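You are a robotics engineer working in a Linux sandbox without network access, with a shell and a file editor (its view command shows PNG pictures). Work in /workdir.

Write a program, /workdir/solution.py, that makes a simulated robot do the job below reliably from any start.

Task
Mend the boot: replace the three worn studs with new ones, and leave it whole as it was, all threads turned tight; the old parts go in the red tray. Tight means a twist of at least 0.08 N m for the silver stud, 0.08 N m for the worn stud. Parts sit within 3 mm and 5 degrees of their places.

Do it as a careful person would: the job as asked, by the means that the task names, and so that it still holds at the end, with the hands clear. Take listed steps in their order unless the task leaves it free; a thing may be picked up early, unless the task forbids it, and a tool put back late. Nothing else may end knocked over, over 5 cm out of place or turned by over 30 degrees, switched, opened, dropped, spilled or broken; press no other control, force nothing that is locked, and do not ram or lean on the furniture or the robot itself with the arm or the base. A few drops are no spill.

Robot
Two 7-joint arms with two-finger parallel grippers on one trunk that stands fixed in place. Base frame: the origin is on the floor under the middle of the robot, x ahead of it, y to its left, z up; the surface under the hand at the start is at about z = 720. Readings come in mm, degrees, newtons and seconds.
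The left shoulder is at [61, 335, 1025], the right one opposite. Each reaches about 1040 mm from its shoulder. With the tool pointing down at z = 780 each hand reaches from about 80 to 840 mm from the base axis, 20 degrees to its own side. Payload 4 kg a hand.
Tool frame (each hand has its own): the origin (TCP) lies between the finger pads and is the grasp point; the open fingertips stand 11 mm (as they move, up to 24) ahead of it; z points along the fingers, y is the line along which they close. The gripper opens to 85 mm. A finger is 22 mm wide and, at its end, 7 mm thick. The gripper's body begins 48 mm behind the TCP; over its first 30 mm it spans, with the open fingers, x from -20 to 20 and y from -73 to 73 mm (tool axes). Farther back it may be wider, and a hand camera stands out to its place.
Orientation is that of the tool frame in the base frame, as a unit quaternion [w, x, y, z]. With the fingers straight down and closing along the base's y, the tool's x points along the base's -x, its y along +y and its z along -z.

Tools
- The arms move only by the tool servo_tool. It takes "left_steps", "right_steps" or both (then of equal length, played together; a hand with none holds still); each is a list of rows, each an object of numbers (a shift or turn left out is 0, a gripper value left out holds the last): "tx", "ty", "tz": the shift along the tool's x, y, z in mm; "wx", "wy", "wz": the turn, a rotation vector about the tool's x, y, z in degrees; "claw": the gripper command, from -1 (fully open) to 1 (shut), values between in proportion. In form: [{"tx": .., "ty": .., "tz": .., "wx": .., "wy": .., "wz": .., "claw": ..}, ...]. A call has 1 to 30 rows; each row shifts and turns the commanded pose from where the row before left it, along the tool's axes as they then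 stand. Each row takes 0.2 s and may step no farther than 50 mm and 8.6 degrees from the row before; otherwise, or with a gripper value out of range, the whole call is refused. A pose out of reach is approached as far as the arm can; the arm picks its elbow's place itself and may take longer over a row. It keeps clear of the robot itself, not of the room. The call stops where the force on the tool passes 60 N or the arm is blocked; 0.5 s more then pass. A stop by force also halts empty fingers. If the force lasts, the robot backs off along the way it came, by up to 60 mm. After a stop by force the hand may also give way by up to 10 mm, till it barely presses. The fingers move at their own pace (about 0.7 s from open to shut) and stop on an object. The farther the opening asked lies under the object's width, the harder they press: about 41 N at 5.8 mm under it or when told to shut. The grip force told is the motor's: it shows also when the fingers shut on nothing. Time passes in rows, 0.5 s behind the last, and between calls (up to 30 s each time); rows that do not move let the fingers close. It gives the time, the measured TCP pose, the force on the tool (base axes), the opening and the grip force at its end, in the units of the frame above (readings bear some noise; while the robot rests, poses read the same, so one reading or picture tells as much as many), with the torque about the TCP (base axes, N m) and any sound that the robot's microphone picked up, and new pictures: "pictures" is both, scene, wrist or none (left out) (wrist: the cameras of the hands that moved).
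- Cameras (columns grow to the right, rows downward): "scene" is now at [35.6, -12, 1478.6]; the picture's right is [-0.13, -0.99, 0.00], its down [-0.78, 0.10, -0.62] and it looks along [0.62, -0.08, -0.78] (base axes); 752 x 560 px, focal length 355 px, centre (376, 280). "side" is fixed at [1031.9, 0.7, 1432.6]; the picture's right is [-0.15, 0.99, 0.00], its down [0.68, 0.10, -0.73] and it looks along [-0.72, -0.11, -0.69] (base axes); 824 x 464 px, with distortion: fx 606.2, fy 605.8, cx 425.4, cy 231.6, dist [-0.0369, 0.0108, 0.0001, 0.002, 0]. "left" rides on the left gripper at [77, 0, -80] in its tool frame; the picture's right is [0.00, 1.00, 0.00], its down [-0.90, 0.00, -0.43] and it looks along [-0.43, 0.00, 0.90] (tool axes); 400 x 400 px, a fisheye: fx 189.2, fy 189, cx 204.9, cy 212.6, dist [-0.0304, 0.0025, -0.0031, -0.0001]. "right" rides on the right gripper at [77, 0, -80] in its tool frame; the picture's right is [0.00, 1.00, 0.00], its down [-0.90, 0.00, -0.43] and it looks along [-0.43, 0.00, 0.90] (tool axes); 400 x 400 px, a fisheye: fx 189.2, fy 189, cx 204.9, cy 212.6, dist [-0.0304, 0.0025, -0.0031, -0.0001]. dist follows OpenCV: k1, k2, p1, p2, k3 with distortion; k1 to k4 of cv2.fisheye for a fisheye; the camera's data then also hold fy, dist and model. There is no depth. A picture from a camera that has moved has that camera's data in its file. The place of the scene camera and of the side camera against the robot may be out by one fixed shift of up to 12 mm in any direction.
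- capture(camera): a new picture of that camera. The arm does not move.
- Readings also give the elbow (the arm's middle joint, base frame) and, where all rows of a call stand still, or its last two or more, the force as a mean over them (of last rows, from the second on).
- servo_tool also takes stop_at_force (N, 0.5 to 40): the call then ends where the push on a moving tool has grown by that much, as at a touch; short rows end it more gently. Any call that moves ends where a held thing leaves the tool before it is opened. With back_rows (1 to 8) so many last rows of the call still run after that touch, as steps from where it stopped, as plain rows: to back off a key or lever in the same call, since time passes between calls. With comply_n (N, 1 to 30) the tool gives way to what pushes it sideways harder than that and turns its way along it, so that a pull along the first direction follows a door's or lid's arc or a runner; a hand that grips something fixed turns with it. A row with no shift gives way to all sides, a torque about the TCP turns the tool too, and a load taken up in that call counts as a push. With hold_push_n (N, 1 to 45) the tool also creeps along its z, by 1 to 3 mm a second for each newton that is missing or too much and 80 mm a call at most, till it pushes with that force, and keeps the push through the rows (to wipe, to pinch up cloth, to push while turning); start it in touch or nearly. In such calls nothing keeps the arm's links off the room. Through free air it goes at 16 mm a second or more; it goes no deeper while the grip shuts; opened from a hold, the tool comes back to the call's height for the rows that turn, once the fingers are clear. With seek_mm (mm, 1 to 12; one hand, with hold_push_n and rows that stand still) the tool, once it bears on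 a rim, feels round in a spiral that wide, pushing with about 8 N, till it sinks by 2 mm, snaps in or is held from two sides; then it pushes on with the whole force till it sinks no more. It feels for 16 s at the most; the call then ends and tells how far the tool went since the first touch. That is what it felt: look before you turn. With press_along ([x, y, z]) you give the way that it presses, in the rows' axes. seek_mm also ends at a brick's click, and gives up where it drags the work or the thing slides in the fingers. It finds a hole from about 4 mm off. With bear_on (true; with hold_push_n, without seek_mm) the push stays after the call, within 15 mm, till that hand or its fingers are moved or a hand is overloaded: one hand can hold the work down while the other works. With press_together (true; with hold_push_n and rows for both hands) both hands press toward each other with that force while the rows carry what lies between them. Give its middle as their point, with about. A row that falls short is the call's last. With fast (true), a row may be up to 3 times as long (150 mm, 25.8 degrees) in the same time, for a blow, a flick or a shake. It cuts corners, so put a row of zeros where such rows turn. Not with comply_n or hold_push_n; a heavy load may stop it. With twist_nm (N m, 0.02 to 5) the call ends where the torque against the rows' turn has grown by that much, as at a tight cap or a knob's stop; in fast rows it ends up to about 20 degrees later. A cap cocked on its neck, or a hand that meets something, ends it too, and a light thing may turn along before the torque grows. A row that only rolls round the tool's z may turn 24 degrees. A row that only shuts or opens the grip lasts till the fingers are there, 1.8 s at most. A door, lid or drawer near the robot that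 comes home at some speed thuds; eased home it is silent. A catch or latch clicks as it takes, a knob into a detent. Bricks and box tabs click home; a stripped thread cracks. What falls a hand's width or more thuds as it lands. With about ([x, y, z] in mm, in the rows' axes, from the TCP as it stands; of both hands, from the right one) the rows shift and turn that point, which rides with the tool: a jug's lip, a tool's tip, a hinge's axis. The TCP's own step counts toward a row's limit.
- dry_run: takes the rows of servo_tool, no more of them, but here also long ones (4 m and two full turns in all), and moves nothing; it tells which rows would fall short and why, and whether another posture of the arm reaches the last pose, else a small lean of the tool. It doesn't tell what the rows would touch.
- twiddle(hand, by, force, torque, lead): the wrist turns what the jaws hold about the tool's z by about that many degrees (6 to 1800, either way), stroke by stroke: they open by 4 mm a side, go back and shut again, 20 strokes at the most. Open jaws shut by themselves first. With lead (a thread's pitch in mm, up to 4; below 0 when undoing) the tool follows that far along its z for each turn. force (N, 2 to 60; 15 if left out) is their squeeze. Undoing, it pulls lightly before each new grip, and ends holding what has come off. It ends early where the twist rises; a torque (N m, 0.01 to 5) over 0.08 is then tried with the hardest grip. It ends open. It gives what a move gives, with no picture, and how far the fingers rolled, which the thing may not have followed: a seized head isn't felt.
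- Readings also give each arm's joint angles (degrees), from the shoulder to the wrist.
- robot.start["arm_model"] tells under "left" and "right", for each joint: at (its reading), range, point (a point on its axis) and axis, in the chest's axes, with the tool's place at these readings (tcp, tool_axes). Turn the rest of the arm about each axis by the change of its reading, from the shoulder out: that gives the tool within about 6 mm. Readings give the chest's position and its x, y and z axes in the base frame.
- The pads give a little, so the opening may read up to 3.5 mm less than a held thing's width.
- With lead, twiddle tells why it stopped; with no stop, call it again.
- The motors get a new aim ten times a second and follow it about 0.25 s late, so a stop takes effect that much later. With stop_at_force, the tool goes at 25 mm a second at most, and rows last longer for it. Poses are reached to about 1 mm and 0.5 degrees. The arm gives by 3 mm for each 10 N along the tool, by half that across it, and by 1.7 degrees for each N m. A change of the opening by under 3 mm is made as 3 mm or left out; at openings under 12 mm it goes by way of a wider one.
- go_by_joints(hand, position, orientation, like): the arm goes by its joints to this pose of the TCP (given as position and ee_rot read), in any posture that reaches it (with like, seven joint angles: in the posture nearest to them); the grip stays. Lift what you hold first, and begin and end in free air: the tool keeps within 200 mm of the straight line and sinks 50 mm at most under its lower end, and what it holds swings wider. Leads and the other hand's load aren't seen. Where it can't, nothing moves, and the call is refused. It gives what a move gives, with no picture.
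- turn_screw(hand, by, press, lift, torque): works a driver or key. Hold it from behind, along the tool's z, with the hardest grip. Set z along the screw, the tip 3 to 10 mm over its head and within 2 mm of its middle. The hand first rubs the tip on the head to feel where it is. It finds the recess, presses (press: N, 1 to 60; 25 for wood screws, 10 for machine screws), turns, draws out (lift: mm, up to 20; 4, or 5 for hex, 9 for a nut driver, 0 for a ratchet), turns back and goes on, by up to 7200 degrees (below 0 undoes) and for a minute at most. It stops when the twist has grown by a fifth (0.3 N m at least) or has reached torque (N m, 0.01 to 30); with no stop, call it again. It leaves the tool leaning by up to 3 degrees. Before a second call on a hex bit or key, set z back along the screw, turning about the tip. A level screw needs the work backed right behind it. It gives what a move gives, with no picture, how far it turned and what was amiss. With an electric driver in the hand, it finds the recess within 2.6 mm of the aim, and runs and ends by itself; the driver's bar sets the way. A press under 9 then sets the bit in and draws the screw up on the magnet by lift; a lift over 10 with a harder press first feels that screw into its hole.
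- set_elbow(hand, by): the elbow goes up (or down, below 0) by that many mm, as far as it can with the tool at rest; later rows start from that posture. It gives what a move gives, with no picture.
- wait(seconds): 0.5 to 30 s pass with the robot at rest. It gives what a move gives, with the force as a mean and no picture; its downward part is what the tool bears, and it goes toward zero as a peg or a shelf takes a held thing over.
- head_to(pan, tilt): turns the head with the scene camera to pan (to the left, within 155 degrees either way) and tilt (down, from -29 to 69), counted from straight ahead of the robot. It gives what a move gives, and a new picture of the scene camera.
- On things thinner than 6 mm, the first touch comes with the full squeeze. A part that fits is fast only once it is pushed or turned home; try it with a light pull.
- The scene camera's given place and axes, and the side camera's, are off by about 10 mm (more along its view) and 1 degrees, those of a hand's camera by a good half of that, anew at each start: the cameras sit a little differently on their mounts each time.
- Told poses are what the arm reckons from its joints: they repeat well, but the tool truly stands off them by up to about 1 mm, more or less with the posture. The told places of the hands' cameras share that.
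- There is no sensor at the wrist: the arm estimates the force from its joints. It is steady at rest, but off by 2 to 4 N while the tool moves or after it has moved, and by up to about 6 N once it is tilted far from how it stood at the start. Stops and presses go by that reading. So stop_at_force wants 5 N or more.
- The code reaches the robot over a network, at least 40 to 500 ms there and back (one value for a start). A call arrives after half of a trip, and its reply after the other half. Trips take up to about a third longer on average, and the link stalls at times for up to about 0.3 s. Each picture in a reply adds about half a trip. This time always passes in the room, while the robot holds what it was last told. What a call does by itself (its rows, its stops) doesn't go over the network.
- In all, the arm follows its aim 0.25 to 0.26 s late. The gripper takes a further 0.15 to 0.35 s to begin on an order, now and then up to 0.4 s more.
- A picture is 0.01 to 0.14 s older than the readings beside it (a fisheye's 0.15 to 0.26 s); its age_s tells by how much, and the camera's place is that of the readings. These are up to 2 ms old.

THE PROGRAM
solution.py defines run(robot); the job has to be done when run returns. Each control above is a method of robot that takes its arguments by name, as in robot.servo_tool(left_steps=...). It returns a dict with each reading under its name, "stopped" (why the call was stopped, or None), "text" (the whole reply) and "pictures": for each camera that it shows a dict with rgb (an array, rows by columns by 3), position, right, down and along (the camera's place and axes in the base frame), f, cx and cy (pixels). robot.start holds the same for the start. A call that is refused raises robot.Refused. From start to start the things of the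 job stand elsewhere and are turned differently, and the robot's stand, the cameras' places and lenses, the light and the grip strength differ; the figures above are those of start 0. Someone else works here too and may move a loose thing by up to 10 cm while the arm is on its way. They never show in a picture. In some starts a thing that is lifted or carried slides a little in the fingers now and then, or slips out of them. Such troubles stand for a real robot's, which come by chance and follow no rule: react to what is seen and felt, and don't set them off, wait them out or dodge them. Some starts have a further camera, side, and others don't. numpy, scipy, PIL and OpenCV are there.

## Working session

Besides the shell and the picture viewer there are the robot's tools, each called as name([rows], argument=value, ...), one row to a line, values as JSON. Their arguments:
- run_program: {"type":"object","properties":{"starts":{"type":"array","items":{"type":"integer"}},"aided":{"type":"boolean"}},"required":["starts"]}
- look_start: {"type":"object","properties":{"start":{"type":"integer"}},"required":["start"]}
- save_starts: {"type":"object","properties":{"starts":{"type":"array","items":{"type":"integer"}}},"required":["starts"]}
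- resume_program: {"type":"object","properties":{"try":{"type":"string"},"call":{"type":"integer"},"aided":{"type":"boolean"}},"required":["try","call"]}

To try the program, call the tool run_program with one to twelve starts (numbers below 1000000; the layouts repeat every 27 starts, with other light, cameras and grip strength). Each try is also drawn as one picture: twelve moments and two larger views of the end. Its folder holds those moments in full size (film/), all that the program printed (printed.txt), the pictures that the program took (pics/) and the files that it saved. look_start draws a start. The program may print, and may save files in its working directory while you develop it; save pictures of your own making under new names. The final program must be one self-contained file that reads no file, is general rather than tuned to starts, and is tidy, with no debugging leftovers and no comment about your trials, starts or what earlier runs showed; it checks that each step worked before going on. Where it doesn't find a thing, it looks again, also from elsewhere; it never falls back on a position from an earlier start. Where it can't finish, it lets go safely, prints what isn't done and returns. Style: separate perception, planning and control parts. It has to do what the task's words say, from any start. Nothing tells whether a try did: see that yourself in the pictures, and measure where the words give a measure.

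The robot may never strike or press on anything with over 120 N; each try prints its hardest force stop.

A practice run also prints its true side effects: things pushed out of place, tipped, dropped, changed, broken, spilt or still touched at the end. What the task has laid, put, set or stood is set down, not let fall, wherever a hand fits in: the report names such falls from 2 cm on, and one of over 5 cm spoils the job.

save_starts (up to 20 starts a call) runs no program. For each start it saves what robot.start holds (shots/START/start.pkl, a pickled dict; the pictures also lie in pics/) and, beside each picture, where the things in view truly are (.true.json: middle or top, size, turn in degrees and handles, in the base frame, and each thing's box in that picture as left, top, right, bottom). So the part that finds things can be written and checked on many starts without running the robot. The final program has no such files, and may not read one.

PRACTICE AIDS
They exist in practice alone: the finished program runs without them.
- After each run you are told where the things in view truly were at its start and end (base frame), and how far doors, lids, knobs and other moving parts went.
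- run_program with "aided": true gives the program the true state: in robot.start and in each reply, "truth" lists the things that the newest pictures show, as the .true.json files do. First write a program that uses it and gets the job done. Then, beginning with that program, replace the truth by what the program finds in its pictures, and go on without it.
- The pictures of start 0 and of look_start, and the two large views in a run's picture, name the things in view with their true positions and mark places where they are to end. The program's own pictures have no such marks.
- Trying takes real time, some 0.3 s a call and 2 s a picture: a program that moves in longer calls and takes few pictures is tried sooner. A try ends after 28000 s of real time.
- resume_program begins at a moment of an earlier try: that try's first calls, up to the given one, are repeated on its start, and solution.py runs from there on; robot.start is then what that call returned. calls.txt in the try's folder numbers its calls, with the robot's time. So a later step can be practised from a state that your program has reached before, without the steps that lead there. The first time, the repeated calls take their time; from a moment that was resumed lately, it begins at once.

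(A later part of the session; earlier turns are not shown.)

```bash
cd /workdir && cat src/30_room.py src/34_plans.py
```

```text
# ======================================================================================================
# Planning: what stands where, what the arm can reach and the ways there
# ======================================================================================================

@dataclass
class Bench:
    """What is known of the work place. The boot's pose is that of its sole, the block's that of its top."""
    table: float
    boot: Pose
    block: Pose
    tray: Pose = None
    loose: list = field(default_factory=list)

    @property
    def board(self):
        return self.block(box(*BOARD))

    def surfaces(self):
        """The level tops that a stud may lie on, as (outline, height), lowest first."""
        tops = [(self.board, self.table + BOARD_TOP)]
        if self.tray:
            tops.append((self.tray(box(0, 0, *TRAY_HALF)), self.tray.p[2] + TRAY_FLOOR))
        return tops + [(self.boot(box(*PLATE)), self.table + PLATE_TOP),
                       (self.block(box(*BLOCK)), self.block.p[2]), (self.boot(SOLE), self.boot.p[2])]

    def solids(self, without=None):
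        """All obstacles as upright prisms (outline, height), but for the stud at `without`."""
        prisms = self.surfaces() + [(self.boot(SOLE * (1.03, 1.1)), self.boot.p[2])]
        if self.tray:
            (a, b), half = TRAY_HALF, TRAY_WALL / 2
            walls = [box(s * (a - half), 0, half, b) for s in (-1, 1)] + [box(0, s * (b - half), a, half) for s in (-1, 1)]
            prisms += [(self.tray(wall), self.tray.p[2] + TRAY_RIM) for wall in walls]
        studs = [(place, 10, place[2] + 17) for place in self.boot(SOCKETS)]
        studs += [(stud.middle, 12, stud.middle[2] + 12) for stud in self.loose]
        return prisms + [(place[:2] + ring(radius), top) for place, radius, top in studs
                         if without is None or apart(place, without) > 12]

    def height_at(self, place):
        return max([self.table] + [top for outline, top in self.surfaces() if inside(outline, place) >= 0])

    def on_block(self, place):
        return inside(self.block(box(*BLOCK)), place) >= 0

    def in_tray(self, place):
        return self.tray is not None and inside(self.tray(box(0, 0, *TRAY_HALF)), place) > -3

    def likelihood(self, place):
        """How likely a spot in a picture is a loose stud, going by its place alone."""
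        if apart(self.boot(SOCKETS), place).min() < 15:
            return 0.0
        if self.in_tray(place) or inside(self.boot(box(*PLATE)), place) > -3:
            return 0.3
        return 1 / (1 + (min(inside(self.board, place), 0) / 80) ** 2)

    def height_under_tray(self, middle):
        return self.table + BOARD_TOP * (inside(self.board, middle) > 0)


def inside(outline, place):
    """How far a place lies inside an outline; below 0 outside."""
    return cv2.pointPolygonTest(outline[:, :2].astype(np.float32), (float(place[0]), float(place[1])), True)


class Room:
    """Distances to the obstacles on the bench."""
    SIZE = 1000

    def __init__(self, bench, without=None):
        self.floor = bench.table
        self.corner = bench.boot.p[:2] - self.SIZE / 2
        self.layers = []
        free = np.ones((self.SIZE, self.SIZE), np.uint8)
        prisms = sorted(bench.solids(without), key=lambda prism: -prism[1])
        for top, group in itertools.groupby(prisms, key=lambda prism: round(prism[1])):
            for outline, _ in group:
                drawn(None, outline[:, :2] - self.corner, 0, free)
            self.layers.append((top, cv2.distanceTransform(free, cv2.DIST_L2, 5)))
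        self.top = self.layers[0][0]

    def distance(self, points, above=-np.inf):
        """From points to the nearest obstacle that is higher than `above`."""
        cells = np.clip(points[..., :2] - self.corner + 0.5, 0, self.SIZE - 1).astype(int)
        z = points[..., 2]
        nearest = z - self.floor if self.floor > above else np.full(z.shape, 1000.0)
        for top, aside in self.layers:
            if top > above:
                nearest = np.minimum(nearest, np.hypot(aside[cells[..., 1], cells[..., 0]], np.maximum(z - top, 0)))
        return nearest

    def in_sight(self, eye, target, size=10.0):
        along = np.arange(3 * size, length(eye - target), 5.0)
        return self.distance(target + along[:, None] * unit(eye - target)).min() > size


def hand_balls(gap):
    """Balls (x, y, z, radius) in tool axes that mark the skin of the gripper, its camera and the wrist."""
    points = []
    for part in gripper_parts(gap):
        lower, upper = part[:4], part[4:]
        spacing = 6 if lower[0, 2] > 0 else 13
        for share in np.linspace(0, 1, math.ceil((lower[0, 2] - upper[0, 2]) / spacing) + 1):
            corners = lower + share * (upper - lower)
            points += [*corners, *(corners[[0, 1, 2]] + corners[[2, 3, 3]]) / 2]
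    points += itertools.product((-54, -40), (-17, 0, 17), (-84, -104, -123))
    balls = [(*point, 0) for point in points] + [(84, 0, -94, 26), (50, 0, -105, 22)]
    balls += [(47, y, -162, 30) for y in (-25, 25)]
    return np.array(balls + [(0, 0, z, 46) for z in np.linspace(-125, -WRIST_TO_TCP, 7)])


class Linkage:
    """The reach of one arm, reckoned with its elbow up."""
    ROLL_LIMIT = 160.0

    def __init__(self, shoulder):
        self.shoulder = np.array(shoulder, float)

    def outward(self, place):
        return azimuth(np.asarray(place)[:2] - self.shoulder[:2])

    @staticmethod
    def wrist(pose):
        return pose.p - WRIST_TO_TCP * pose.z

    def stretch(self, pose):
        return length(self.wrist(pose) - self.shoulder)

    def elbow(self, pose):
        along = unit(self.wrist(pose) - self.shoulder)
        span = min(self.stretch(pose), UPPER_ARM + FOREARM - 1)
        foot = (span ** 2 + UPPER_ARM ** 2 - FOREARM ** 2) / (2 * span)
        return self.shoulder + foot * along + math.sqrt(max(UPPER_ARM ** 2 - foot ** 2, 0)) * unit(UP - along[2] * along)

    def wrist_angles(self, pose):
        """The wrist's three angles: the forearm's twist, the bend, and the roll (0: camera facing outward)."""
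        elbow = self.elbow(pose)
        forearm = unit(self.wrist(pose) - elbow)
        hinge = unit(np.cross(elbow - self.shoulder, forearm))
        twist = azimuth((pose.z @ np.cross(hinge, forearm), pose.z @ hinge))
        return twist, angle_between(forearm, pose.z), azimuth(forearm @ pose.R)

    def roll(self, pose):
        return self.wrist_angles(pose)[2]

    def joints(self, pose):
        """About the joint angles of a right arm with the tool pointing down at this pose."""
        upper, fore = self.elbow(pose) - self.shoulder, self.wrist(pose) - self.elbow(pose)
        _, bend, roll = self.wrist_angles(pose)
        return np.array([self.outward(pose.p), angle_between(upper, UP), 0, angle_between(upper, fore), 0, bend, roll])

    def reaches(self, pose):
        twist, bend, roll = self.wrist_angles(pose)
        return self.stretch(pose) <= REACH and abs(twist) < 130 and 30 < bend < 110 and abs(roll) <= self.ROLL_LIMIT

    def within_reach(self, pose, about=None):
        """The pose, leaned as far as it takes to keep both the elbow and the wrist from going straight."""
        too_far = self.stretch(pose) > REACH
        axis = level(self.outward(pose.p) + (-90 if too_far else 90))
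        for lean in range(0, 50, 2):
            leaned = pose.turned(lean * axis, about)
            twist, bend, _ = self.wrist_angles(leaned)
            if self.stretch(leaned) <= REACH if too_far else bend > 30 and abs(twist) < 130:
                break
        return leaned

    def clearance(self, room, poses, gap, above=-np.inf):
        """The least distance of the hand and the forearm from the obstacles, over all poses."""
        balls = hand_balls(gap)
        shares = np.linspace(0.15, 0.9, 6)[:, None]
        centres = np.array([np.vstack([pose(balls[:, :3]), self.wrist(pose) * (1 - shares) + self.elbow(pose) * shares])
                            for pose in poses])
        return (room.distance(centres, above) - np.r_[balls[:, 3], np.full(len(shares), 46)]).min()

    def column(self, pose, z):
        """The poses from this one straight up to the height z, kept within reach."""
        rise = max(z - pose.p[2], 0)
        return [self.within_reach(pose.shifted(height * UP)) for height in np.linspace(0, rise, math.ceil(rise / 30) + 1)]

    def glide(self, start, goal):
        """Poses along the straight line to the goal, turning the way round that the wrist allows."""
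        (swing, facing), (goal_swing, goal_facing) = swing_and_facing(start.R), swing_and_facing(goal.R)
        roll_change = self.roll(goal) - self.roll(start)
        turn = roll_change + wrap(goal_facing - facing - roll_change)
        count = max(1, math.ceil(length(goal.p - start.p) / 40), math.ceil(math.hypot(turn, length(goal_swing - swing)) / 8))
        return [self.within_reach(Pose(start.p + share * (goal.p - start.p),
                                       spin(swing + share * (goal_swing - swing)) @ pointing(facing + share * turn)))
                for share in np.linspace(0, 1, count + 1)]

    def route(self, room, start, goal, gap, margin=18.0):
        """A way up, across and down, as low as the obstacles allow: a list of legs."""
        if self.clearance(room, [goal], gap) < 2:
            raise Trouble('there is no room for the hand at the next pose')
        margin = min([margin] + [0.9 * self.clearance(room, [end], gap) for end in (start, goal)])
        lowest = max(start.p[2], goal.p[2])
        for z in (None, *np.arange(lowest, max(lowest, room.top) + 160, 20)):
            up, down = ([end] if z is None else self.column(end, z) for end in (start, goal))
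            across = self.glide(up[-1], down[-1])
            dense = [Pose((a.p + b.p) / 2, a.R) for a, b in zip(across, across[1:])] + across
            needed = margin if length(up[-1].p - down[-1].p) < 30 else max(margin, 15)
            if self.clearance(room, dense, gap) >= max(needed, 4):
                return [leg for leg in (up[1:], across[1:], down[-2::-1]) if leg]
        raise Trouble('there is no free way to the next pose')
# ======================================================================================================
# Planning: views, grasps and turns
# ======================================================================================================

def pose_to_view(linkage, spot):
    """The tool pose that has its camera at `spot`, facing outward and looking down."""
    return linkage.within_reach(tool_with(spot, CAMERA, pointing(linkage.outward(spot), 25)), spot)


def survey_poses(linkage, bench):
    """Poses from which the hand's camera sees both sides of the boot and all of the board."""
    targets = bench.block([(-320, 275), (-120, 275), (80, 250), (90, 0), (-120, 0), (-320, 0)])
    return [pose_to_view(linkage, at_height(target - 35 * level(linkage.outward(target)), bench.table + 310))
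            for target in targets]


def poses_round(linkage, room, target, gap, rolls, nearest=60, aheads=(25, 60, 0)):
    """Tool poses that show the target from near by, one for each roll of the wrist that leaves room."""
    chosen = []
    for roll in rolls:
        for depth, extra, ahead in itertools.product(range(nearest, 260, 25), (0, -20, 20, -40, 40), aheads):
            R = pointing(linkage.outward(target) + roll + extra)
            pose = linkage.within_reach(tool_with(target, (ahead, 0, depth), R), target)
            if (linkage.reaches(pose) and room.in_sight(pose(CAMERA), target)
                    and linkage.clearance(room, linkage.column(pose, room.top + 50), gap) > 15):
                chosen.append(pose)
                break
    return chosen


def cheapest(linkage, room, options, ground, enough=8.0):
    """Of options (cost, pose, opening, ...) the one that is cheap, in reach and has room from above."""
    best, least = None, np.inf
    for option in sorted(options, key=lambda option: option[0]):
        cost, pose, opening = option[:3]
        if cost >= least:
            break
        if not linkage.reaches(pose):
            continue
        for poses in ([pose], linkage.column(pose, room.top + 50)):
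            spare = min(linkage.clearance(room, poses, opening, ground + 1), enough)
            total = cost + 4 * (1 - spare / enough) ** 2 if spare >= 1 else np.inf
            if total >= least:
                break
        else:
            best, least = option, total
    return best


def lowest_tip(pose, gap):
    return pose(np.vstack(gripper_parts(gap)[:2]))[:, 2].min()


def level_lean(axis):
    """The tool's lean at which an axis that is fixed in it lies level."""
    return wrap(azimuth((axis[0], axis[2])), 180)


def pinches(stud, facings):
    """For each facing of the hand: (facing, the middle between the fingers' touches on the stud, its width)."""
    skin = stud.pose(SHAPES[stud.kind].edges[0])
    for facing in facings:
        along = skin @ level(facing + 90)
        touches = [skin[np.abs(along - end) < 0.5].mean(0) for end in (along.min(), along.max())]
        yield facing, np.mean(touches, axis=0), np.ptp(along)


def plan_pick(linkage, bench, stud):
    """A grasp from above for a loose stud: (pose, opening)."""
    room, ground = Room(bench, stud.middle), bench.height_at(stud.middle)
    facings = np.r_[stud.heading + np.arange(0, 360, 15), bench.block.yaw + np.arange(0, 360, 90)]
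    options = []
    for (facing, target, width), lean, side_lean, spare in itertools.product(
            pinches(stud, facings), range(-40, 41, 10), (0, -7, 7), (14, 9, 5)):
        R = pointing(facing, lean, side_lean)
        cost = width / 3 + abs(lean) / 15 + abs(side_lean) / 5 + (14 - spare) / 8
        cost += abs(wrap(facing - linkage.outward(target))) / 400
        if stud.kind == 'new' and abs(stud.tilt - 90) > 10 and abs(stud.pose.z @ R[:, 1]) < 0.3:
            cost += max(abs(level_lean(stud.pose.z @ R)) - 30, 0) / 8
        elif stud.kind == 'new' and abs(stud.tilt - 90) > 10:
            cost += 8
        below = target[2] - lowest_tip(tool_with(target, (0, 0, FINGERTIP), R), width + spare)
        for offset in (0, -3, 3, -5.5, 5.5, -8, 8):
            sink = min((target[2] - below - offset * R[2, 0] - ground - 1.5) / -R[2, 2], 10)
            if sink >= 3:
                options.append((cost + (offset / 5) ** 2, tool_with(target, (offset, 0, FINGERTIP - sink), R), width + spare))
    best = cheapest(linkage, room, options, ground)
    if best is None:
        raise Trouble('there is no room to grip the stud')
    return best[1:]


RAISE_LEAN, RAISE_OPENING = 62.0, 32.0


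def raising_grasp(stud_pose, ground):
    """The leaning grasp on a stud that lies flat: the fingertips take the hexagon and leave the pin free."""
    facing = azimuth(stud_pose.z) + 180
    reach = 2 * PAD_HALF * math.cos(math.radians(RAISE_LEAN)) - 1.4
    low_corner = at_height(stud_pose.p - reach * level(facing), ground + 0.8)
    return tool_with(low_corner, (-PAD_HALF, 0, FINGERTIP), pointing(facing, RAISE_LEAN))


def raising_cost(linkage, room, stud_pose, ground):
    """How awkward the leaning grasp is for the arm; infinite where it cannot be made."""
    pose = raising_grasp(stud_pose, ground)
    twist, bend, _ = linkage.wrist_angles(pose)
    if not linkage.reaches(pose):
        return np.inf
    spare = linkage.clearance(room, [pose, pose.shifted(30 * UP)], RAISE_OPENING, ground + 1)
    if spare < 10:
        return np.inf
    return (max(linkage.stretch(pose) - 660, 0) / 40 + max(abs(twist) - 95, 0) / 20 + max(abs(bend - 75) - 20, 0) / 15
            + max(60 - spare, 0) / 25)


def plan_laying(linkage, raiser, room, bench, held):
    """The pose that lays a held new stud on the block, turned so that the arm `raiser` can raise it."""
    axis, ground, kind = held.z, bench.block.p[2], 'new'
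    lean = np.clip(level_lean(axis), -30, 45) if abs(axis[1]) < 0.7 else 0
    options = []
    for spot, heading in itertools.product((-25, 25), range(0, 360, 10)):
        place = bench.block((spot, 0))
        awkward = [raising_cost(raiser, room, resting(kind, place, heading + slack, 90, ground), ground) for slack in (-12, 12)]
        R = pointing(heading - azimuth(pointing(0, lean) @ axis), lean)
        pose = tool_with(place, held(SHAPES[kind].middle), R)
        lowest = min(lowest_tip(pose, CORNERS), (pose * held)(SHAPES[kind].edges[0])[:, 2].min())
        cost = min(max(awkward), 20) + (spot > 0) + abs(linkage.roll(pose)) / 400
        options.append((cost, pose.shifted((ground - lowest) * UP), RAISE_OPENING))
    best = cheapest(linkage, room, options, ground, 20)
    if best is None:
        raise Trouble('there is no room on the block')
    return best[1]


def plan_standing(linkage, room, bench, held, facing):
    """The pose that has a held stud upright with its pin's end at the mouth of a hole: (pose, hole)."""
    lean = azimuth((-held.z[2], held.z[0]))
    options = []
    for hole, turn in itertools.product(bench.block(HOLES), (0, -30, 30, -60, 60)):
        pose = tool_with(hole, held((0, 0, -PIN_LENGTH)), pointing(facing + turn, lean))
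        cost = abs(turn) / 60 + apart(hole, bench.block((-25, 0))) / 40 + apart(hole, linkage.shoulder) / 100
        options.append((cost, pose, RAISE_OPENING, hole))
    best = cheapest(linkage, room, options, bench.block.p[2], 20)
    if best is None:
        raise Trouble("there is no room at the block's holes")
    return best[1], best[3]


def plan_drop(linkage, room, tray, held, taken):
    """The pose that sets a held worn stud on the tray's floor, away from the places already taken."""
    floor, shape = tray.p[2] + TRAY_FLOOR, SHAPES['worn']
    options = []
    for x, y, turn, lean in itertools.product((-30, 0, 30), (-12, 0, 12), range(0, 360, 30), (0, 15, 30)):
        place = tray((x, y))
        pose = tool_with(place, held(shape.middle), pointing(tray.yaw + turn, lean))
        lowest = min(lowest_tip(pose, 26), (pose * held)(shape.edges[0])[:, 2].min())
        crowding = sum(max(45 - apart(place, other), 0) / 10 for other in taken)
        cost = crowding + lean / 10 + abs(y) / 24 + 0.5 * (x == 0) + abs(linkage.roll(pose)) / 400
        options.append((cost, pose.shifted((floor - lowest) * UP), 26))
    best = cheapest(linkage, room, options, floor)
    if best is None:
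        raise Trouble('there is no room for the hand in the tray')
    return best[1]


@dataclass
class Turning:
    """How a hand turns an upright stud: its lean, the least and greatest facing, the stud's x in tool axes."""
    lean: float
    low: float
    high: float
    offset: float = 0.0
    OPENING = 25.0

    def grip(self, foot, facing, height=2.0):
        """The grasp on the stud whose axis goes through `foot`, with the fingertips `height` above that."""
        rise = height + (self.offset + PAD_HALF) * math.sin(math.radians(self.lean))
        return tool_with(foot + rise * UP, (self.offset, 0, FINGERTIP), pointing(facing, self.lean))

    def arc(self, foot, start, end, height=2.0):
        count = max(1, math.ceil(abs(end - start) / (8 if self.lean else 12) - 1e-6))
        return [self.grip(foot, facing, height) for facing in np.linspace(start, end, count + 1)[1:]]

    def stud_at_mouth(self, kind):
        """In tool axes, the stud that is gripped at the sole while it stands at the mouth of its thread."""
        return Stud.at(kind, self.grip(np.zeros(3), 0).inverse() * Pose.flat(0, 0, PIN_LENGTH - 0.5, 90))

    def first(self, flats, way):
        """The facing at which a stroke starts, lined up with flats that are gripped at the facing `flats`."""
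        return self.low + (flats - self.low + 1e-6) % 60 if way > 0 else self.high - (self.high - flats + 1e-6) % 60


def plan_turning(linkage, room, foot):
    """The most upright way to turn the stud at `foot` in long enough strokes."""
    outward = linkage.outward(foot)
    for lean, needed in ((0, 120), (12, 90), (20, 60), (28, 60), (28, 30)):
        turning = Turning(lean, outward, outward, -4.0 if lean else 0.0)

        def free(turn):
            poses = [turning.grip(foot, outward + side * turn, 10) for side in (-1, 1)]
            return all(map(linkage.reaches, poses)) and linkage.clearance(room, poses, turning.OPENING, foot[2] + 20) > 5

        half = 30 * len(list(itertools.takewhile(free, range(30, 151, 30))))
        if half >= needed:
            return replace(turning, low=outward - half, high=outward + half)
    raise Trouble('the socket is out of reach')
```

```bash
cd /workdir && cat src/40_arm.py src/44_skills.py
```

```text
# ======================================================================================================
# Control: moving one arm
# ======================================================================================================

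SHUT = 0


class Arm:
    """One arm: its latest readings, the pose it was last told, and its basic moves."""

    def __init__(self, robot, side):
        self.robot, self.side = robot, side
        self.mirror = np.array([1, 1, 1, 1, 1, 1, 1] if side == 'right' else [-1, 1, -1, 1, -1, 1, -1])
        start = robot.start
        shoulder = np.array(start['arm_model'][side]['point'][1]) @ np.array(start['chest axes'])
        self.linkage = Linkage(shoulder + start['chest position'])
        self.parked = self.closed = False
        self.mount = self.white = None      # the camera's error on its mount, and how it shows white
        self.load = None            # the loose stud in the fingers, in tool axes
        self.read(start)
        self.aim = self.pose

    def read(self, reply):
        w, x, y, z = reply[self.side + '_ee_rot']
        self.pose = Pose(reply[self.side + '_position'], Rotation.from_quat([x, y, z, w]).as_matrix())
        self.gap = reply[self.side + '_finger_gap']
        self.force = np.array(reply[self.side + '_ft_force'])
        self.joints = reply[self.side + '_joint angles'] * self.mirror
        if not self.holding:
            self.load = None

    @property
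    def holding(self):
        return self.closed and self.gap > 12

    def rows_to(self, pose):
        """The rows that take the commanded pose to this one."""
        shift, turn = self.aim.step_to(pose)
        rolling = length(turn[:2]) < 0.02 and length(shift[:2]) < 0.02
        if rolling:
            shift[:2] = turn[:2] = 0
        count = max(1, math.ceil(length(shift) / 48), math.ceil(length(turn) / (12.05 if rolling else 8.5)))
        rows = []
        for i in range(count):
            step = shift @ spin(turn * i / count) / count
            rows.append(dict(zip(('tx', 'ty', 'tz', 'wx', 'wy', 'wz'), map(float, [*step, *turn / count]))))
        self.aim = self.aim * Pose(shift, spin(turn))
        return rows

    def play(self, steps, **options):
        """Goes through steps: a pose to go to, a number for an opening, or None to rest for a row.

        Returns why the arm was stopped, or None.
        """
        rows = []
        for step in steps:
            if isinstance(step, Pose):
                rows += self.rows_to(step)
            elif step is None:
                rows.append({})
            else:
                rows.append({'claw': float(1 - 2 * step / FULLY_OPEN)})
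                self.closed = step == SHUT
        self.parked = False
        for first in range(0, len(rows), 30):
            reply = self.robot.servo_tool(**{self.side + '_steps': rows[first:first + 30]}, **options)
            self.read(reply)
            if reply['stopped']:
                self.aim = self.pose
                return reply['stopped']
        return None

    def move(self, steps, **options):
        """Plays steps that end in free air, where the measured pose corrects the commanded one."""
        stopped = self.play(steps, **options)
        shift, turn = self.pose.step_to(self.aim)
        self.aim = self.pose * Pose(shift * min(0.6, 0.7 / (length(shift) + 1e-9)),
                                    spin(turn * min(0.6, 0.3 / (length(turn) + 1e-9))))
        return stopped

    def settle(self, pose, within=0.5):
        for _ in range(3):
            shift, turn = self.pose.step_to(pose)
            if length(shift) < within and length(turn) < 0.6:
                break
            self.move([pose, None])

    def travel(self, room, goal, gap=None):
        """Goes to a pose in free air, round the obstacles; with `gap`, the fingers first take that opening."""
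        legs = self.linkage.route(room, self.aim, goal, max(self.gap, gap or 0))
        steps = [step for leg in legs for step in (*leg, None)]
        if gap is not None and abs(gap - self.gap) > 2:
            steps.insert(len(legs[0]) if len(legs) > 1 else 0, gap)
        carrying = self.load is not None
        stopped = self.move(steps + [None])
        if carrying and not self.holding:
            raise Trouble('the stud slipped out of the fingers')
        shift, turn = self.pose.step_to(goal)
        if length(shift) > 8 or length(turn) > 4:
            raise Trouble(f'the {self.side} hand did not get where it was sent ({stopped})')

    def swing_to(self, goal):
        """Goes by the joints to a pose well above everything, and takes the elbow-up posture there."""
        x, y, z, w = map(float, Rotation.from_matrix(goal.R).as_quat())
        like = self.linkage.joints(goal) * self.mirror
        try:
            self.read(self.robot.go_by_joints(hand=self.side, position=goal.p.tolist(), orientation=[w, x, y, z], like=like.tolist()))
        except self.robot.Refused:
            self.move(self.linkage.glide(self.aim, goal) + [None])
        self.aim = self.pose

    def rise(self, z):
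        self.move(self.linkage.column(self.aim, z)[1:] + [None])

    def back_off(self):
        """Draws the hand up from whatever it was about; it keeps a loose stud and lets go of anything else."""
        self.aim = self.pose
        for _ in range(2):
            if self.closed and self.load is None:
                self.play([self.gap + 8] if self.gap < FULLY_OPEN - 8 else [FULLY_OPEN])
            if not self.play(self.linkage.column(self.aim, self.aim.p[2] + 30)[1:] + [None], stop_at_force=15):
                break
            self.load = None

    def line(self, goal, step):
        """Poses along the straight line from the commanded pose, at most `step` apart."""
        count = max(1, math.ceil(length(goal.p - self.aim.p) / step))
        return [Pose(self.aim.p + (goal.p - self.aim.p) * (i + 1) / count, goal.R) for i in range(count)]

    def feel(self, goal, force=6.0, step=1.0):
        """Goes slowly toward a pose and tells whether it touched something on the way."""
        return self.play(self.line(goal, step), stop_at_force=force) is not None

    def look(self):
        picture = self.robot.capture(camera=self.side)['pictures'][self.side]
        return View(picture, self.mount, self.pose, self.gap)
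# ======================================================================================================
# Control: what the fingers do
# ======================================================================================================

SLIDE = 11.0        # how far a stud may have slid down in the fingers
PULL = 5.0          # how far the arm is told to rise to draw on a stud; it gives, so this makes about 10 N


def descend(arm, pose):
    """Lowers the open hand to a pose that should be free."""
    arm.play(arm.line(pose.shifted(4 * UP), 4), stop_at_force=14)
    if arm.pose.p[2] > pose.p[2] + 7:
        raise Trouble('the fingers met something on the way down')
    arm.move([pose.shifted(3 * UP), None])
    arm.settle(pose.shifted(3 * UP))
    arm.move([pose, None])


def take(arm, least=14.0, most=24.0):
    arm.play([SHUT])
    if not least < arm.gap < most:
        raise Trouble(f'the fingers shut to {arm.gap:.0f} mm, which is not a stud')


def touch_down(arm, pose, early=SLIDE, late=6.0):
    """Lowers the hand till it touches, which should be at about this pose; returns how much higher it was."""
    start = pose.shifted(early * UP)
    if arm.aim.p[2] > start.p[2] + 3 and arm.play(arm.line(start, 4), stop_at_force=12):
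        raise Trouble('the hand touched something too early')
    if not arm.feel(pose.shifted(-late * UP)):
        raise Trouble('the hand found nothing to touch')
    return arm.pose.p[2] - pose.p[2]


def let_go(arm, opening):
    arm.move([opening, *arm.linkage.column(arm.aim, arm.aim.p[2] + 35)[1:], None])


def check_held(arm):
    if not arm.holding:
        raise Trouble('the stud slipped out of the fingers')


def stand_in_hole(arm, pose):
    """Feels the pin of a held stud into the hole at whose mouth it is at `pose`, and lets the stud go."""
    ahead = level(swing_and_facing(pose.R)[1])
    aside = np.cross(UP, ahead)

    def probe(offset, above):
        goal = pose.shifted(offset[0] * ahead + offset[1] * aside)
        arm.move([arm.aim.shifted(max(goal.p[2] + above - arm.aim.p[2], 0) * UP), goal.shifted(above * UP), None])
        arm.settle(goal.shifted(above * UP))
        check_held(arm)
        return touch_down(arm, goal, early=above, late=9)

    flat = probe((7, 0), 8)
    for offset in ((0, 0), *ring(1.6, 6)[[0, 3, 1, 4, 2, 5]], *ring(3.0, 10)[[0, 5, 1, 6, 9, 4]]):
        if probe(offset, flat + 4) < flat - 1.5:
            let_go(arm, RAISE_OPENING)
            return
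    raise Trouble('the pin did not find the hole')


def regrip(arm, turning, foot, facing, start):
    """Opens at one facing and swings back to another."""
    arm.move([arm.pose, turning.OPENING, turning.grip(foot, facing), *turning.arc(foot, facing, start), None])


def comes_free(arm, turning, foot, facing):
    """Draws on the stud that the fingers hold at the sole; if it comes along, lifts it clear of its socket."""
    grip = turning.grip(foot, facing)
    arm.play([grip.shifted(PULL * UP), None, None])
    if arm.pose.p[2] - grip.p[2] > 0.6 * PULL and not arm.feel(grip.shifted((PULL + 10) * UP), force=9, step=2):
        arm.play([None])
        check_held(arm)
        if arm.pose.p[2] - grip.p[2] > PULL + 6 and arm.force[2] > -6:
            return True
    check_held(arm)
    arm.play([grip])
    return False


def unscrew(arm, turning, foot, facing):
    """Undoes the stud that the open fingers stand round, and ends holding it just above its socket."""
    turned = 0
    while turned < 2 * THREAD_TURN:
        arm.play([SHUT, turning.grip(foot, facing, 2 + PULL), *turning.arc(foot, facing, turning.high, 2 + PULL)])
        turned += turning.high - facing
        if comes_free(arm, turning, foot, turning.high):
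            return
        facing = turning.first(turning.high, 1)
        regrip(arm, turning, foot, turning.high, facing)
    raise Trouble('the worn stud does not come off')


def start_thread(arm, turning, foot, grip_height):
    """Sets the held stud on the socket and turns it till it holds against a pull. Returns the last facing."""
    for slid in (0, 0, 2.5, -2.5):
        way = replace(turning, offset=turning.offset + slid)
        contact = way.grip(foot, way.high, grip_height + PIN_LENGTH)
        arm.settle(contact.shifted(SLIDE * UP))
        check_held(arm)
        height = grip_height + PIN_LENGTH + touch_down(arm, contact)
        arm.play([way.grip(foot, way.high, height - 3), *way.arc(foot, way.high, way.low, height - 4)])
        pressed = arm.pose.p[2]
        arm.play([way.grip(foot, way.low, height + PULL), None, None])
        check_held(arm)
        if arm.pose.p[2] - pressed < 2.7:
            return way.low
        arm.move([way.grip(foot, way.low, height + 8), *way.arc(foot, way.low, way.high, height + 8)])
    raise Trouble('the thread does not catch')


def seated(arm, turning, foot, facing):
    """Turns on in small steps. A tight stud stays behind and wedges the shut fingers apart.

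    Returns whether it did so, and the facing reached.
    """
    start = min(turning.high, (turning.low + turning.high) / 2 + 45)
    start -= (start - facing) % 60 if turning.high - turning.low > 120 else 0
    regrip(arm, turning, foot, facing, start)
    take(arm)
    gaps = [arm.gap]
    for facing in np.arange(start - 5, max(start - 90, turning.low - 15), -5):
        arm.play([turning.grip(foot, facing), None])
        gaps.append(arm.gap)
        if arm.gap > min(gaps) + 0.9:
            return True, facing
        if len(gaps) > 6 and np.ptp(gaps[-6:]) < 0.3:
            break
    return False, facing


def tighten(arm, turning, foot, facing):
    """Turns the started stud in, stroke by stroke, till it is tight. Returns how far it turned."""
    turned = 0
    while turned < 2 * THREAD_TURN:
        start = turning.first(facing, -1)
        regrip(arm, turning, foot, facing, start)
        take(arm)
        flats, facing = min(arm.gap, FLATS + 0.3), start
        for end in (turning.low + 16, turning.low):
            stopped = arm.play(turning.arc(foot, facing, end) + [None], twist_nm=0.3)
            check_held(arm)
            facing = end if not stopped else end + (swing_and_facing(arm.pose.R)[1] - end + 5) % 360 - 5
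            if stopped or arm.gap > flats + 0.6:
                turned += start - facing
                tight, facing = seated(arm, turning, foot, facing)
                if tight:
                    arm.move([turning.OPENING])
                    return turned
                break
        else:
            turned += start - facing
    raise Trouble('the new stud does not get tight')
```

```bash
cd /workdir && cat src/50_job.py
```

```text
# ======================================================================================================
# The job
# ======================================================================================================

SURE, SURE_ON_SOLE = 0.8, 1.4       # the least scores of a stud's fit to near pictures
BROWN = 0.12                        # the least brownness of a worn stud
PATIENCE = 9                        # the most setbacks in one chore


class Job:
    def __init__(self, robot):
        self.robot = robot
        self.arms = [Arm(robot, 'right'), Arm(robot, 'left')]
        self.arm = self.bench = None
        self.sockets = {}           # for each socket with a worn stud at first: 'worn', 'open', 'started' or 'done'
        self.standing = None        # where a new stud stands in the block
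        self.views = []             # the pictures of the last survey
        self.candidates = []        # the loose new studs that they may show
        self.tried = []             # the places of the studs that were gone for
        self.strays = 0             # worn studs that are neither in the boot nor in the tray

    # ---- the arms

    def park(self, arm):
        if not arm.parked:
            arm.rise((self.bench.table if self.bench else TABLE_ABOUT) + 260)
            place = at_height(arm.linkage.shoulder + (390, math.copysign(185, arm.linkage.shoulder[1]), 0), 1020)
            arm.swing_to(Pose(place, pointing(arm.linkage.outward(place))))
            arm.parked = True

    def strain(self, arm, places):
        return max(arm.linkage.stretch(Pose(place + FINGERTIP * UP, pointing(0))) for place in places)

    def best_arm(self, *places):
        """The arm in use if it reaches the places upright, else the one that comes nearest to that."""
        if self.arm and self.strain(self.arm, places) < REACH - 5:
            return self.arm
        return min(self.arms, key=lambda arm: self.strain(arm, places) - 15 * (arm is self.arm))

    def use(self, arm):
        """Makes this the working arm, with the other out of its way and its camera measured."""
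        for other in self.arms:
            if other is not arm:
                self.park(other)
        self.arm = arm
        if arm.mount is None and self.bench.tray:
            self.measure_camera([self.look_from(self.overview())])

    def go(self, pose, gap=None, without=None):
        self.arm.travel(Room(self.bench, without), pose, gap)

    # ---- looking

    def look_from(self, pose, gap=None):
        self.go(pose, gap)
        return self.arm.look()

    def look_round(self, target, rolls, **how):
        """Near pictures of a place from several sides, starting with the side the wrist is turned to."""
        arm = self.arm
        rolls = sorted(rolls, reverse=arm.joints[6] > 0)
        gap = None if arm.holding else 36
        poses = poses_round(arm.linkage, Room(self.bench, target), target, gap or arm.gap, rolls, **how)
        if not poses:
            raise Trouble('there is no way to look at a place from near by')
        return [self.look_from(pose, gap) for pose in poses]

    def overview(self):
        linkage, boot = self.arm.linkage, self.bench.boot
        return pose_to_view(linkage, at_height(boot.p - 60 * level(linkage.outward(boot.p)), self.bench.table + 360))

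    def first_looks(self):
        """Pictures that may show the boot: from the head, turned this way and that, then from the hands."""
        yield View(self.robot.start['pictures']['scene'])
        for pan in (0, -35, 35):
            yield View(self.robot.head_to(pan=pan, tilt=50)['pictures']['scene'])
        for arm in self.arms:
            for x, y in ((550, 450), (550, 150)):
                arm.move(arm.linkage.glide(arm.aim, pose_to_view(arm.linkage, np.array([x, y * -arm.mirror[0], 1150.0]))))
                yield arm.look()
            self.park(arm)

    def place_bench(self, boot):
        block = boot * Pose.flat(*BLOCK_FROM_BOOT, BLOCK_TOP - SOLE_TOP, 0)
        self.bench = Bench(boot.p[2] - SOLE_TOP, boot, block)

    def find_bench(self):
        for arm in self.arms:
            self.park(arm)
        for view in self.first_looks():
            score, boot = search_boot(view, TABLE_ABOUT + SOLE_TOP)
            if score > 0.5:
                self.place_bench(boot)
                self.use(self.best_arm(self.bench.block.p))
                view = self.look_from(self.overview())
                score, boot = search_boot(view, boot.p[2])
                if score > 0.55:
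                    self.place_bench(boot)
                    return view
                self.park(self.arm)
        raise Trouble('the boot is not to be seen')

    def measure_camera(self, far_views, feel_height=False):
        """Finds the error of the working hand's camera from the block's holes, and the block with it."""
        arm, bench = self.arm, self.bench
        views = far_views + self.look_round(bench.block.p, (-120, -40, 40, 120), nearest=85)
        bench.block, mount = fit_block(views, bench.block)
        if feel_height:
            for view in views:
                view.remount(mount)
            rise = self.block_height(views) - bench.block.p[2]
            bench.table, bench.boot = bench.table + rise, bench.boot.shifted(rise * UP)
            bench.block, mount = fit_block(views, bench.block.shifted(rise * UP))
        for view in views:
            view.remount(mount)
        arm.mount, arm.white = mount, sole_white(far_views, bench.boot)
        return views

    def block_height(self, views):
        """Touches a bare part of the block's top with the fingertips."""
        arm, bench = self.arm, self.bench
        things = [place for strength, place in spot_studs(views, bench, 'new') if strength > 0.15]
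        spot = max(bench.block([(0, 0), (-30, 0), (30, 0)]), key=lambda at: min([40] + [apart(at, thing) for thing in things]))
        options = [(abs(turn - arm.joints[6]) / 400, Pose(spot + FINGERTIP * UP, pointing(arm.linkage.outward(spot) + turn)), 14)
                   for turn in range(-120, 121, 30)]
        options = [(cost, arm.linkage.within_reach(pose, spot), gap) for cost, pose, gap in options]
        pose = cheapest(arm.linkage, Room(bench), options, spot[2], 30)[1]
        self.go(pose.shifted(30 * UP), 14)
        touch_down(arm, pose, early=14, late=20)
        height = lowest_tip(arm.pose, arm.gap) - 0.2
        arm.rise(arm.pose.p[2] + 35)
        return height

    def survey(self, over=None):
        """Looks over the whole board and notes where the boot, the block, the tray and the new studs are."""
        arm = self.arm
        views = [over or self.look_from(self.overview(), None if arm.holding else FULLY_OPEN)]
        views += [self.look_from(pose) for pose in survey_poses(arm.linkage, self.bench)]
        if arm.mount is None:
            views = self.measure_camera(views, feel_height=True)
        score, boot = search_boot(views[0], self.bench.boot.p[2])
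        if score < 0.55:
            raise Trouble('the boot is not to be seen')
        bench = self.bench
        bench.boot = boot
        bench.block = fit_block(views, bench.block, arm.mount)[0]
        bench.tray = find_tray(views, bench) or bench.tray
        self.white = arm.white
        self.views, self.candidates = views, find_studs(views, bench, 'new', arm.white)
        bench.loose = [stud for stud in self.candidates[:WORN_STUDS + 1] if stud.score > SURE]

    def next_of(self, candidates):
        """Takes the likeliest stud off a list, but for those that were gone for in vain."""
        tries = [sum(apart(stud.middle, place) < 12 for place in self.tried) for stud in candidates]
        place = candidates.pop(np.argmin(tries)).middle
        self.tried.append(place)
        return place

    def examine(self, kind, place, rolls=(-100, 0, 100)):
        """The stud at a place, seen from near by; None if there is none."""
        bench = self.bench
        views = self.look_round(place, rolls)
        if bench.on_block(place):
            bench.block = fit_block(views, bench.block, self.arm.mount)[0]
        stud = StudFit(views, kind, place, bench).search(9)
        hole = min(bench.block(HOLES), key=lambda hole: apart(hole, stud.middle))
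        if apart(hole, stud.middle) < 9:
            sunk = StudFit(views, kind, hole + 6 * UP, bench, sunk=True).search(1.5)
            if apart(hole, sunk.middle) < 2.5 and sunk.score > stud.score - 0.1:
                stud = Stud.at(kind, Pose(hole, sunk.pose.R), sunk.score)
        bench.loose = [other for other in bench.loose if apart(other.middle, place) > 15]
        if stud.score < SURE or kind_by_colour(views, stud, self.arm.white) != kind:
            return None
        bench.loose.append(stud)
        return stud

    def still_there(self, stud):
        """The stud as the hand sees it from where it hovers."""
        now = StudFit([self.arm.look()], stud.kind, stud.middle, self.bench).follow(stud)
        if now.score < 0.55 * stud.score or apart(now.middle, stud.middle) > 3.5:
            raise Trouble('the stud is no longer where it was')
        return now

    # ---- loose studs

    def gripped(self, stud):
        """Notes how a stud sits in the fingers that have just shut on it."""
        held = self.arm.pose.inverse() * stud.pose
        self.arm.load = Stud.at(stud.kind, held.shifted((0, -held(SHAPES[stud.kind].middle)[1], 0)))
        self.bench.loose = [other for other in self.bench.loose if apart(other.middle, stud.middle) > 12]

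    def pick(self, stud):
        arm = self.arm
        pose, opening = plan_pick(arm.linkage, self.bench, stud)
        self.go(arm.linkage.column(pose, pose.p[2] + 30)[-1], opening, stud.middle)
        self.still_there(stud)
        descend(arm, pose)
        take(arm)
        self.gripped(stud)

    def lay_on_block(self):
        """Lays the held stud on the block; returns its place there."""
        arm, held = self.arm, self.arm.load
        raiser = min(self.arms, key=lambda arm: self.strain(arm, [self.bench.block.p]))
        pose = plan_laying(arm.linkage, raiser.linkage, Room(self.bench), self.bench, held.pose)
        self.go(pose.shifted(25 * UP))
        touch_down(arm, pose)
        check_held(arm)
        place = arm.pose(held.middle)
        let_go(arm, RAISE_OPENING)
        return place

    def raise_stud(self, stud):
        """Takes a stud that lies flat on the block and stands it in a hole; returns its place there."""
        arm, bench, ground = self.arm, self.bench, self.bench.block.p[2]
        self.go(raising_grasp(stud.pose, ground).shifted(25 * UP), RAISE_OPENING, stud.middle)
        stud = self.still_there(stud)
        pose = raising_grasp(stud.pose, ground)
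        arm.settle(pose.shifted(22 * UP))
        rise = touch_down(arm, pose, early=4) + 0.8
        if abs(rise) > 3:
            raise Trouble('the fingers met something on the way down')
        arm.move([pose.shifted(rise * UP), None])
        arm.settle(pose.shifted(rise * UP))
        take(arm)
        lying = resting(stud.kind, stud.middle, azimuth(-arm.pose.z), 90, ground + rise)
        self.gripped(Stud.at(stud.kind, lying))
        arm.rise(arm.pose.p[2] + 30)
        check_held(arm)
        pose, hole = plan_standing(arm.linkage, Room(bench), bench, arm.load.pose, azimuth(arm.pose.z))
        self.go(pose.shifted(20 * UP))
        stand_in_hole(arm, pose)
        return hole + 6 * UP

    def examine_new(self, place):
        stud = self.examine('new', place, (-55, 55) if self.bench.on_block(place) else (-100, 0, 100))
        if stud is None:
            raise Trouble('the new stud is not where it was seen')
        stands = stud.tilt < 10 and apart(self.bench.block(HOLES), stud.middle).min() < 0.5
        self.standing = stud.middle if stands else None
        return stud

    def stand_new_stud(self):
        """Brings a new stud to stand in the block."""
        bench = self.bench
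        if not self.arm.load and not self.candidates:
            raise Trouble('no new stud is to be seen')
        place = self.lay_on_block() if self.arm.load else self.next_of(self.candidates)
        for _ in range(6):
            self.use(self.best_arm(place, bench.block.p))
            stud = self.examine_new(place)
            if self.standing is not None:
                return
            room, ground = Room(bench, stud.middle), bench.block.p[2]
            flat_on_block = bench.on_block(stud.middle) and abs(stud.tilt - 90) < 10
            raisers = [arm for arm in sorted(self.arms, key=lambda arm: self.strain(arm, [place]))
                       if flat_on_block and raising_cost(arm.linkage, room, stud.pose, ground) < 4]
            if raisers:
                self.use(raisers[0])
                place = self.raise_stud(stud)
            else:
                self.pick(stud)
                place = self.lay_on_block()
        raise Trouble('the new stud will not stand in the block')

    def look_in_tray(self):
        """Notes anew where the tray stands, and returns the places of what lies in it."""
        bench = self.bench
        if bench.tray is None:
            raise Trouble('the red tray is not to be seen')
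        view, = self.look_round(bench.tray.p + TRAY_RIM * UP, (0,), nearest=85, aheads=(85, 110))
        tray = find_tray([view], bench)
        taken = tray and tray_contents(view, tray)
        if taken is None:
            raise Trouble('the tray is no longer where it was')
        bench.tray = tray
        bench.loose = [stud for stud in bench.loose if not bench.in_tray(stud.middle)] + [Stud('worn', at) for at in taken]
        return taken

    def put_in_tray(self):
        arm, bench = self.arm, self.bench
        taken = self.look_in_tray()
        pose = plan_drop(arm.linkage, Room(bench), bench.tray, arm.load.pose, taken)
        self.go(arm.linkage.column(pose, pose.p[2] + 40)[-1])
        if tray_contents(arm.look(), bench.tray) is None:
            raise Trouble('the tray is no longer where it was')
        arm.move([pose.shifted(30 * UP), None])
        touch_down(arm, pose)
        check_held(arm)
        if tray_contents(arm.look(), bench.tray) is None:
            raise Trouble('the tray is no longer where it was')
        let_go(arm, 26)
        self.strays -= 1

    def count_strays(self):
        taken_out = sum(state != 'worn' for state in self.sockets.values())
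        self.strays = max(taken_out - len(self.look_in_tray()), 0)

    def clear_stray(self):
        """Takes a worn stud that is in the hand, or has got away, to the tray."""
        if not self.arm.load:
            self.count_strays()
            if not self.strays:
                return
            candidates = [stud for stud in find_studs(self.views, self.bench, 'worn', self.white) if not self.bench.in_tray(stud.middle)]
            if not candidates:
                raise Trouble('a worn stud is not to be seen')
            place = self.next_of(candidates)
            self.use(self.best_arm(place, self.bench.tray.p))
            stud = self.examine('worn', place)
            if stud is None:
                raise Trouble('the worn stud is not where it was seen')
            self.pick(stud)
        self.put_in_tray()

    # ---- the sockets

    def socket(self, index):
        return self.bench.boot(SOCKETS[index])

    def turning_at(self, index):
        foot = self.socket(index)
        return plan_turning(self.arm.linkage, Room(self.bench, foot), foot)

    def inspect_socket(self, index):
        """Looks at a socket from near by and notes its place. Returns the stud in it, or None if it is empty."""
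        place = self.socket(index)
        views = self.look_round(place + 5 * UP, (-60, 60), nearest=55)

        def fitted(kind, reach):
            return max((StudFit(views, kind, place + (5 + lift) * UP, self.bench, sunk=True, lift=lift).search(reach)
                        for lift in (0, 2.3, 4.6)), key=lambda stud: stud.score)

        stud, foot = None, empty_socket(views, place)
        if foot is None:
            stud = fitted('worn', 4.5)
            foot = stud.pose.p
            if stud.score < SURE_ON_SOLE or kind_by_colour(views, stud, self.arm.white) != 'worn':
                stud, foot = fitted('new', 1.5), place
                if stud.score < 0.4 or self.sockets[index] != 'started':
                    raise Trouble('it is not clear what is in the socket')
        self.bench.boot = self.bench.boot.shifted(at_height(foot - place, 0))
        return stud

    def reach_stud(self, index, stud, way):
        """Brings the open fingers round the stud in a socket; returns how to turn it, its foot and the facing."""
        arm, turning, foot = self.arm, self.turning_at(index), self.socket(index)
        facing = turning.first(stud.heading + 90, way)
        pose = turning.grip(foot, facing)
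        self.go(arm.linkage.column(pose, pose.p[2] + 30)[-1], turning.OPENING, foot)
        descend(arm, pose)
        return turning, foot, facing

    def remove_worn(self, index, stud):
        turning, foot, facing = self.reach_stud(index, stud, 1)
        unscrew(self.arm, turning, foot, facing)
        self.arm.load = turning.stud_at_mouth('worn')
        self.sockets[index] = 'open'
        self.strays += 1
        self.put_in_tray()

    def bring_new(self, index):
        """Takes the stud that stands in the block and starts it in a socket; returns as reach_stud does."""
        arm, turning, grip_height = self.arm, self.turning_at(index), 1.5
        place, self.standing = self.standing, None
        stud = self.examine_new(place)
        if self.standing is None:
            raise Trouble('the new stud no longer stands in the block')
        hole = stud.pose.p
        options = [(abs(wrap(facing - turning.high)) / 400, turning.grip(hole, facing, grip_height), 30)
                   for facing in stud.heading + np.arange(30, 360, 60)]
        best = cheapest(arm.linkage, Room(self.bench, hole), options, hole[2], 15)
        if best is None:
            raise Trouble('there is no room to grip the stud in the block')
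        pose = best[1]
        self.go(pose.shifted(30 * UP), 30, hole)
        descend(arm, pose)
        self.standing = None
        take(arm, most=FLATS + 1)
        self.gripped(stud)
        foot = self.socket(index)
        self.go(arm.linkage.column(turning.grip(foot, turning.high), foot[2] + 65)[-1])
        self.go(turning.grip(foot, turning.high, grip_height + PIN_LENGTH + SLIDE + 4), without=foot)
        self.sockets[index] = 'started'
        return turning, foot, start_thread(arm, turning, foot, grip_height)

    def resume_new(self, index, stud):
        """Sees to it that the new stud left in a socket sits in the thread; returns as reach_stud does."""
        arm = self.arm
        turning, foot, facing = self.reach_stud(index, stud, -1)
        take(arm)
        if comes_free(arm, turning, foot, facing):
            arm.load = turning.stud_at_mouth('new')
            self.go(turning.grip(foot, turning.high, SLIDE + 6), without=foot)
            facing = start_thread(arm, turning, foot, 2.5 - PIN_LENGTH)
        return turning, foot, facing

    def advance(self, index):
        """Takes the work on a socket one step on, going by what is seen there."""
        if self.arm.load or self.standing is None and self.sockets[index] != 'started':
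            self.stand_new_stud()
        places = [self.socket(index) + 10 * UP, self.bench.block.p]
        if self.sockets[index] == 'worn' and self.bench.tray:
            places.append(self.bench.tray.p)
        self.use(self.best_arm(*places))
        stud = self.inspect_socket(index)
        if stud and stud.kind == 'worn':
            self.remove_worn(index, stud)
        elif not stud and (self.sockets[index] == 'worn' or self.standing is None):
            self.strays += self.sockets[index] == 'worn'
            self.sockets[index] = 'open'
            raise Trouble('a stud has left its socket')
        else:
            turning, foot, facing = self.resume_new(index, stud) if stud else self.bring_new(index)
            self.arm.load = None
            tighten(self.arm, turning, foot, facing)
            self.arm.rise(self.arm.pose.p[2] + 35)
            self.sockets[index] = 'done'

    # ---- the whole

    def begin(self):
        self.survey(self.find_bench())
        worn = np.argsort(brownness(self.views[:7], self.bench.boot, self.white))[-WORN_STUDS:]
        self.sockets = {int(index): 'worn' for index in sorted(worn, key=lambda index: self.strain(self.arm, [self.socket(index)]))}

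    def review(self):
        """Looks the finished work over, and notes what is amiss."""
        self.survey()
        for index in np.flatnonzero(brownness(self.views, self.bench.boot, self.white) > BROWN):
            self.sockets[int(index)] = 'worn'
        self.count_strays()

    def chores(self):
        """What is left to do: sockets by their index, and 'stray'."""
        return ['stray'] * bool(self.strays) + [index for index, state in self.sockets.items() if state != 'done']

    def work(self):
        setbacks, upset, reviewed = Counter(), False, False
        while not reviewed or self.chores():
            chores = self.chores() or ['review' if self.sockets else 'begin']
            if self.arm and self.arm.load:
                chores = [chore for chore in chores if (chore == 'stray') == (self.arm.load.kind == 'worn')] or chores
            chore = min(chores, key=lambda chore: setbacks[chore] // 3)
            if setbacks[chore] >= PATIENCE:
                break
            try:
                if upset:
                    self.recover(chore)
                upset = reviewed = False
                if chore == 'begin':
                    self.begin()
                elif chore == 'review':
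                    self.review()
                    reviewed = True
                elif chore == 'stray':
                    self.clear_stray()
                else:
                    self.advance(chore)
            except (Trouble, self.robot.Refused) as trouble:
                print(f'Setback: {trouble}.')
                setbacks[chore] += 1
                upset = True
                if self.arm:
                    self.arm.back_off()

    def recover(self, chore):
        if self.arm and not self.arm.load:
            self.park(self.arm)
        if chore not in ('begin', 'review'):
            self.survey()

    def end(self):
        """Sets down what the hand still holds, takes both arms out of the way and tells what is not done."""
        if self.arm and self.arm.load:
            try:
                self.lay_on_block()
            except (Trouble, self.robot.Refused) as trouble:
                print(f'The last stud could not be set down: {trouble}.')
                self.arm.back_off()
        for arm in self.arms:
            self.park(arm)
        for chore in self.chores():
            print('Not done:', chore)


def run(robot):
    job = Job(robot)
    job.work()
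    job.end()
```

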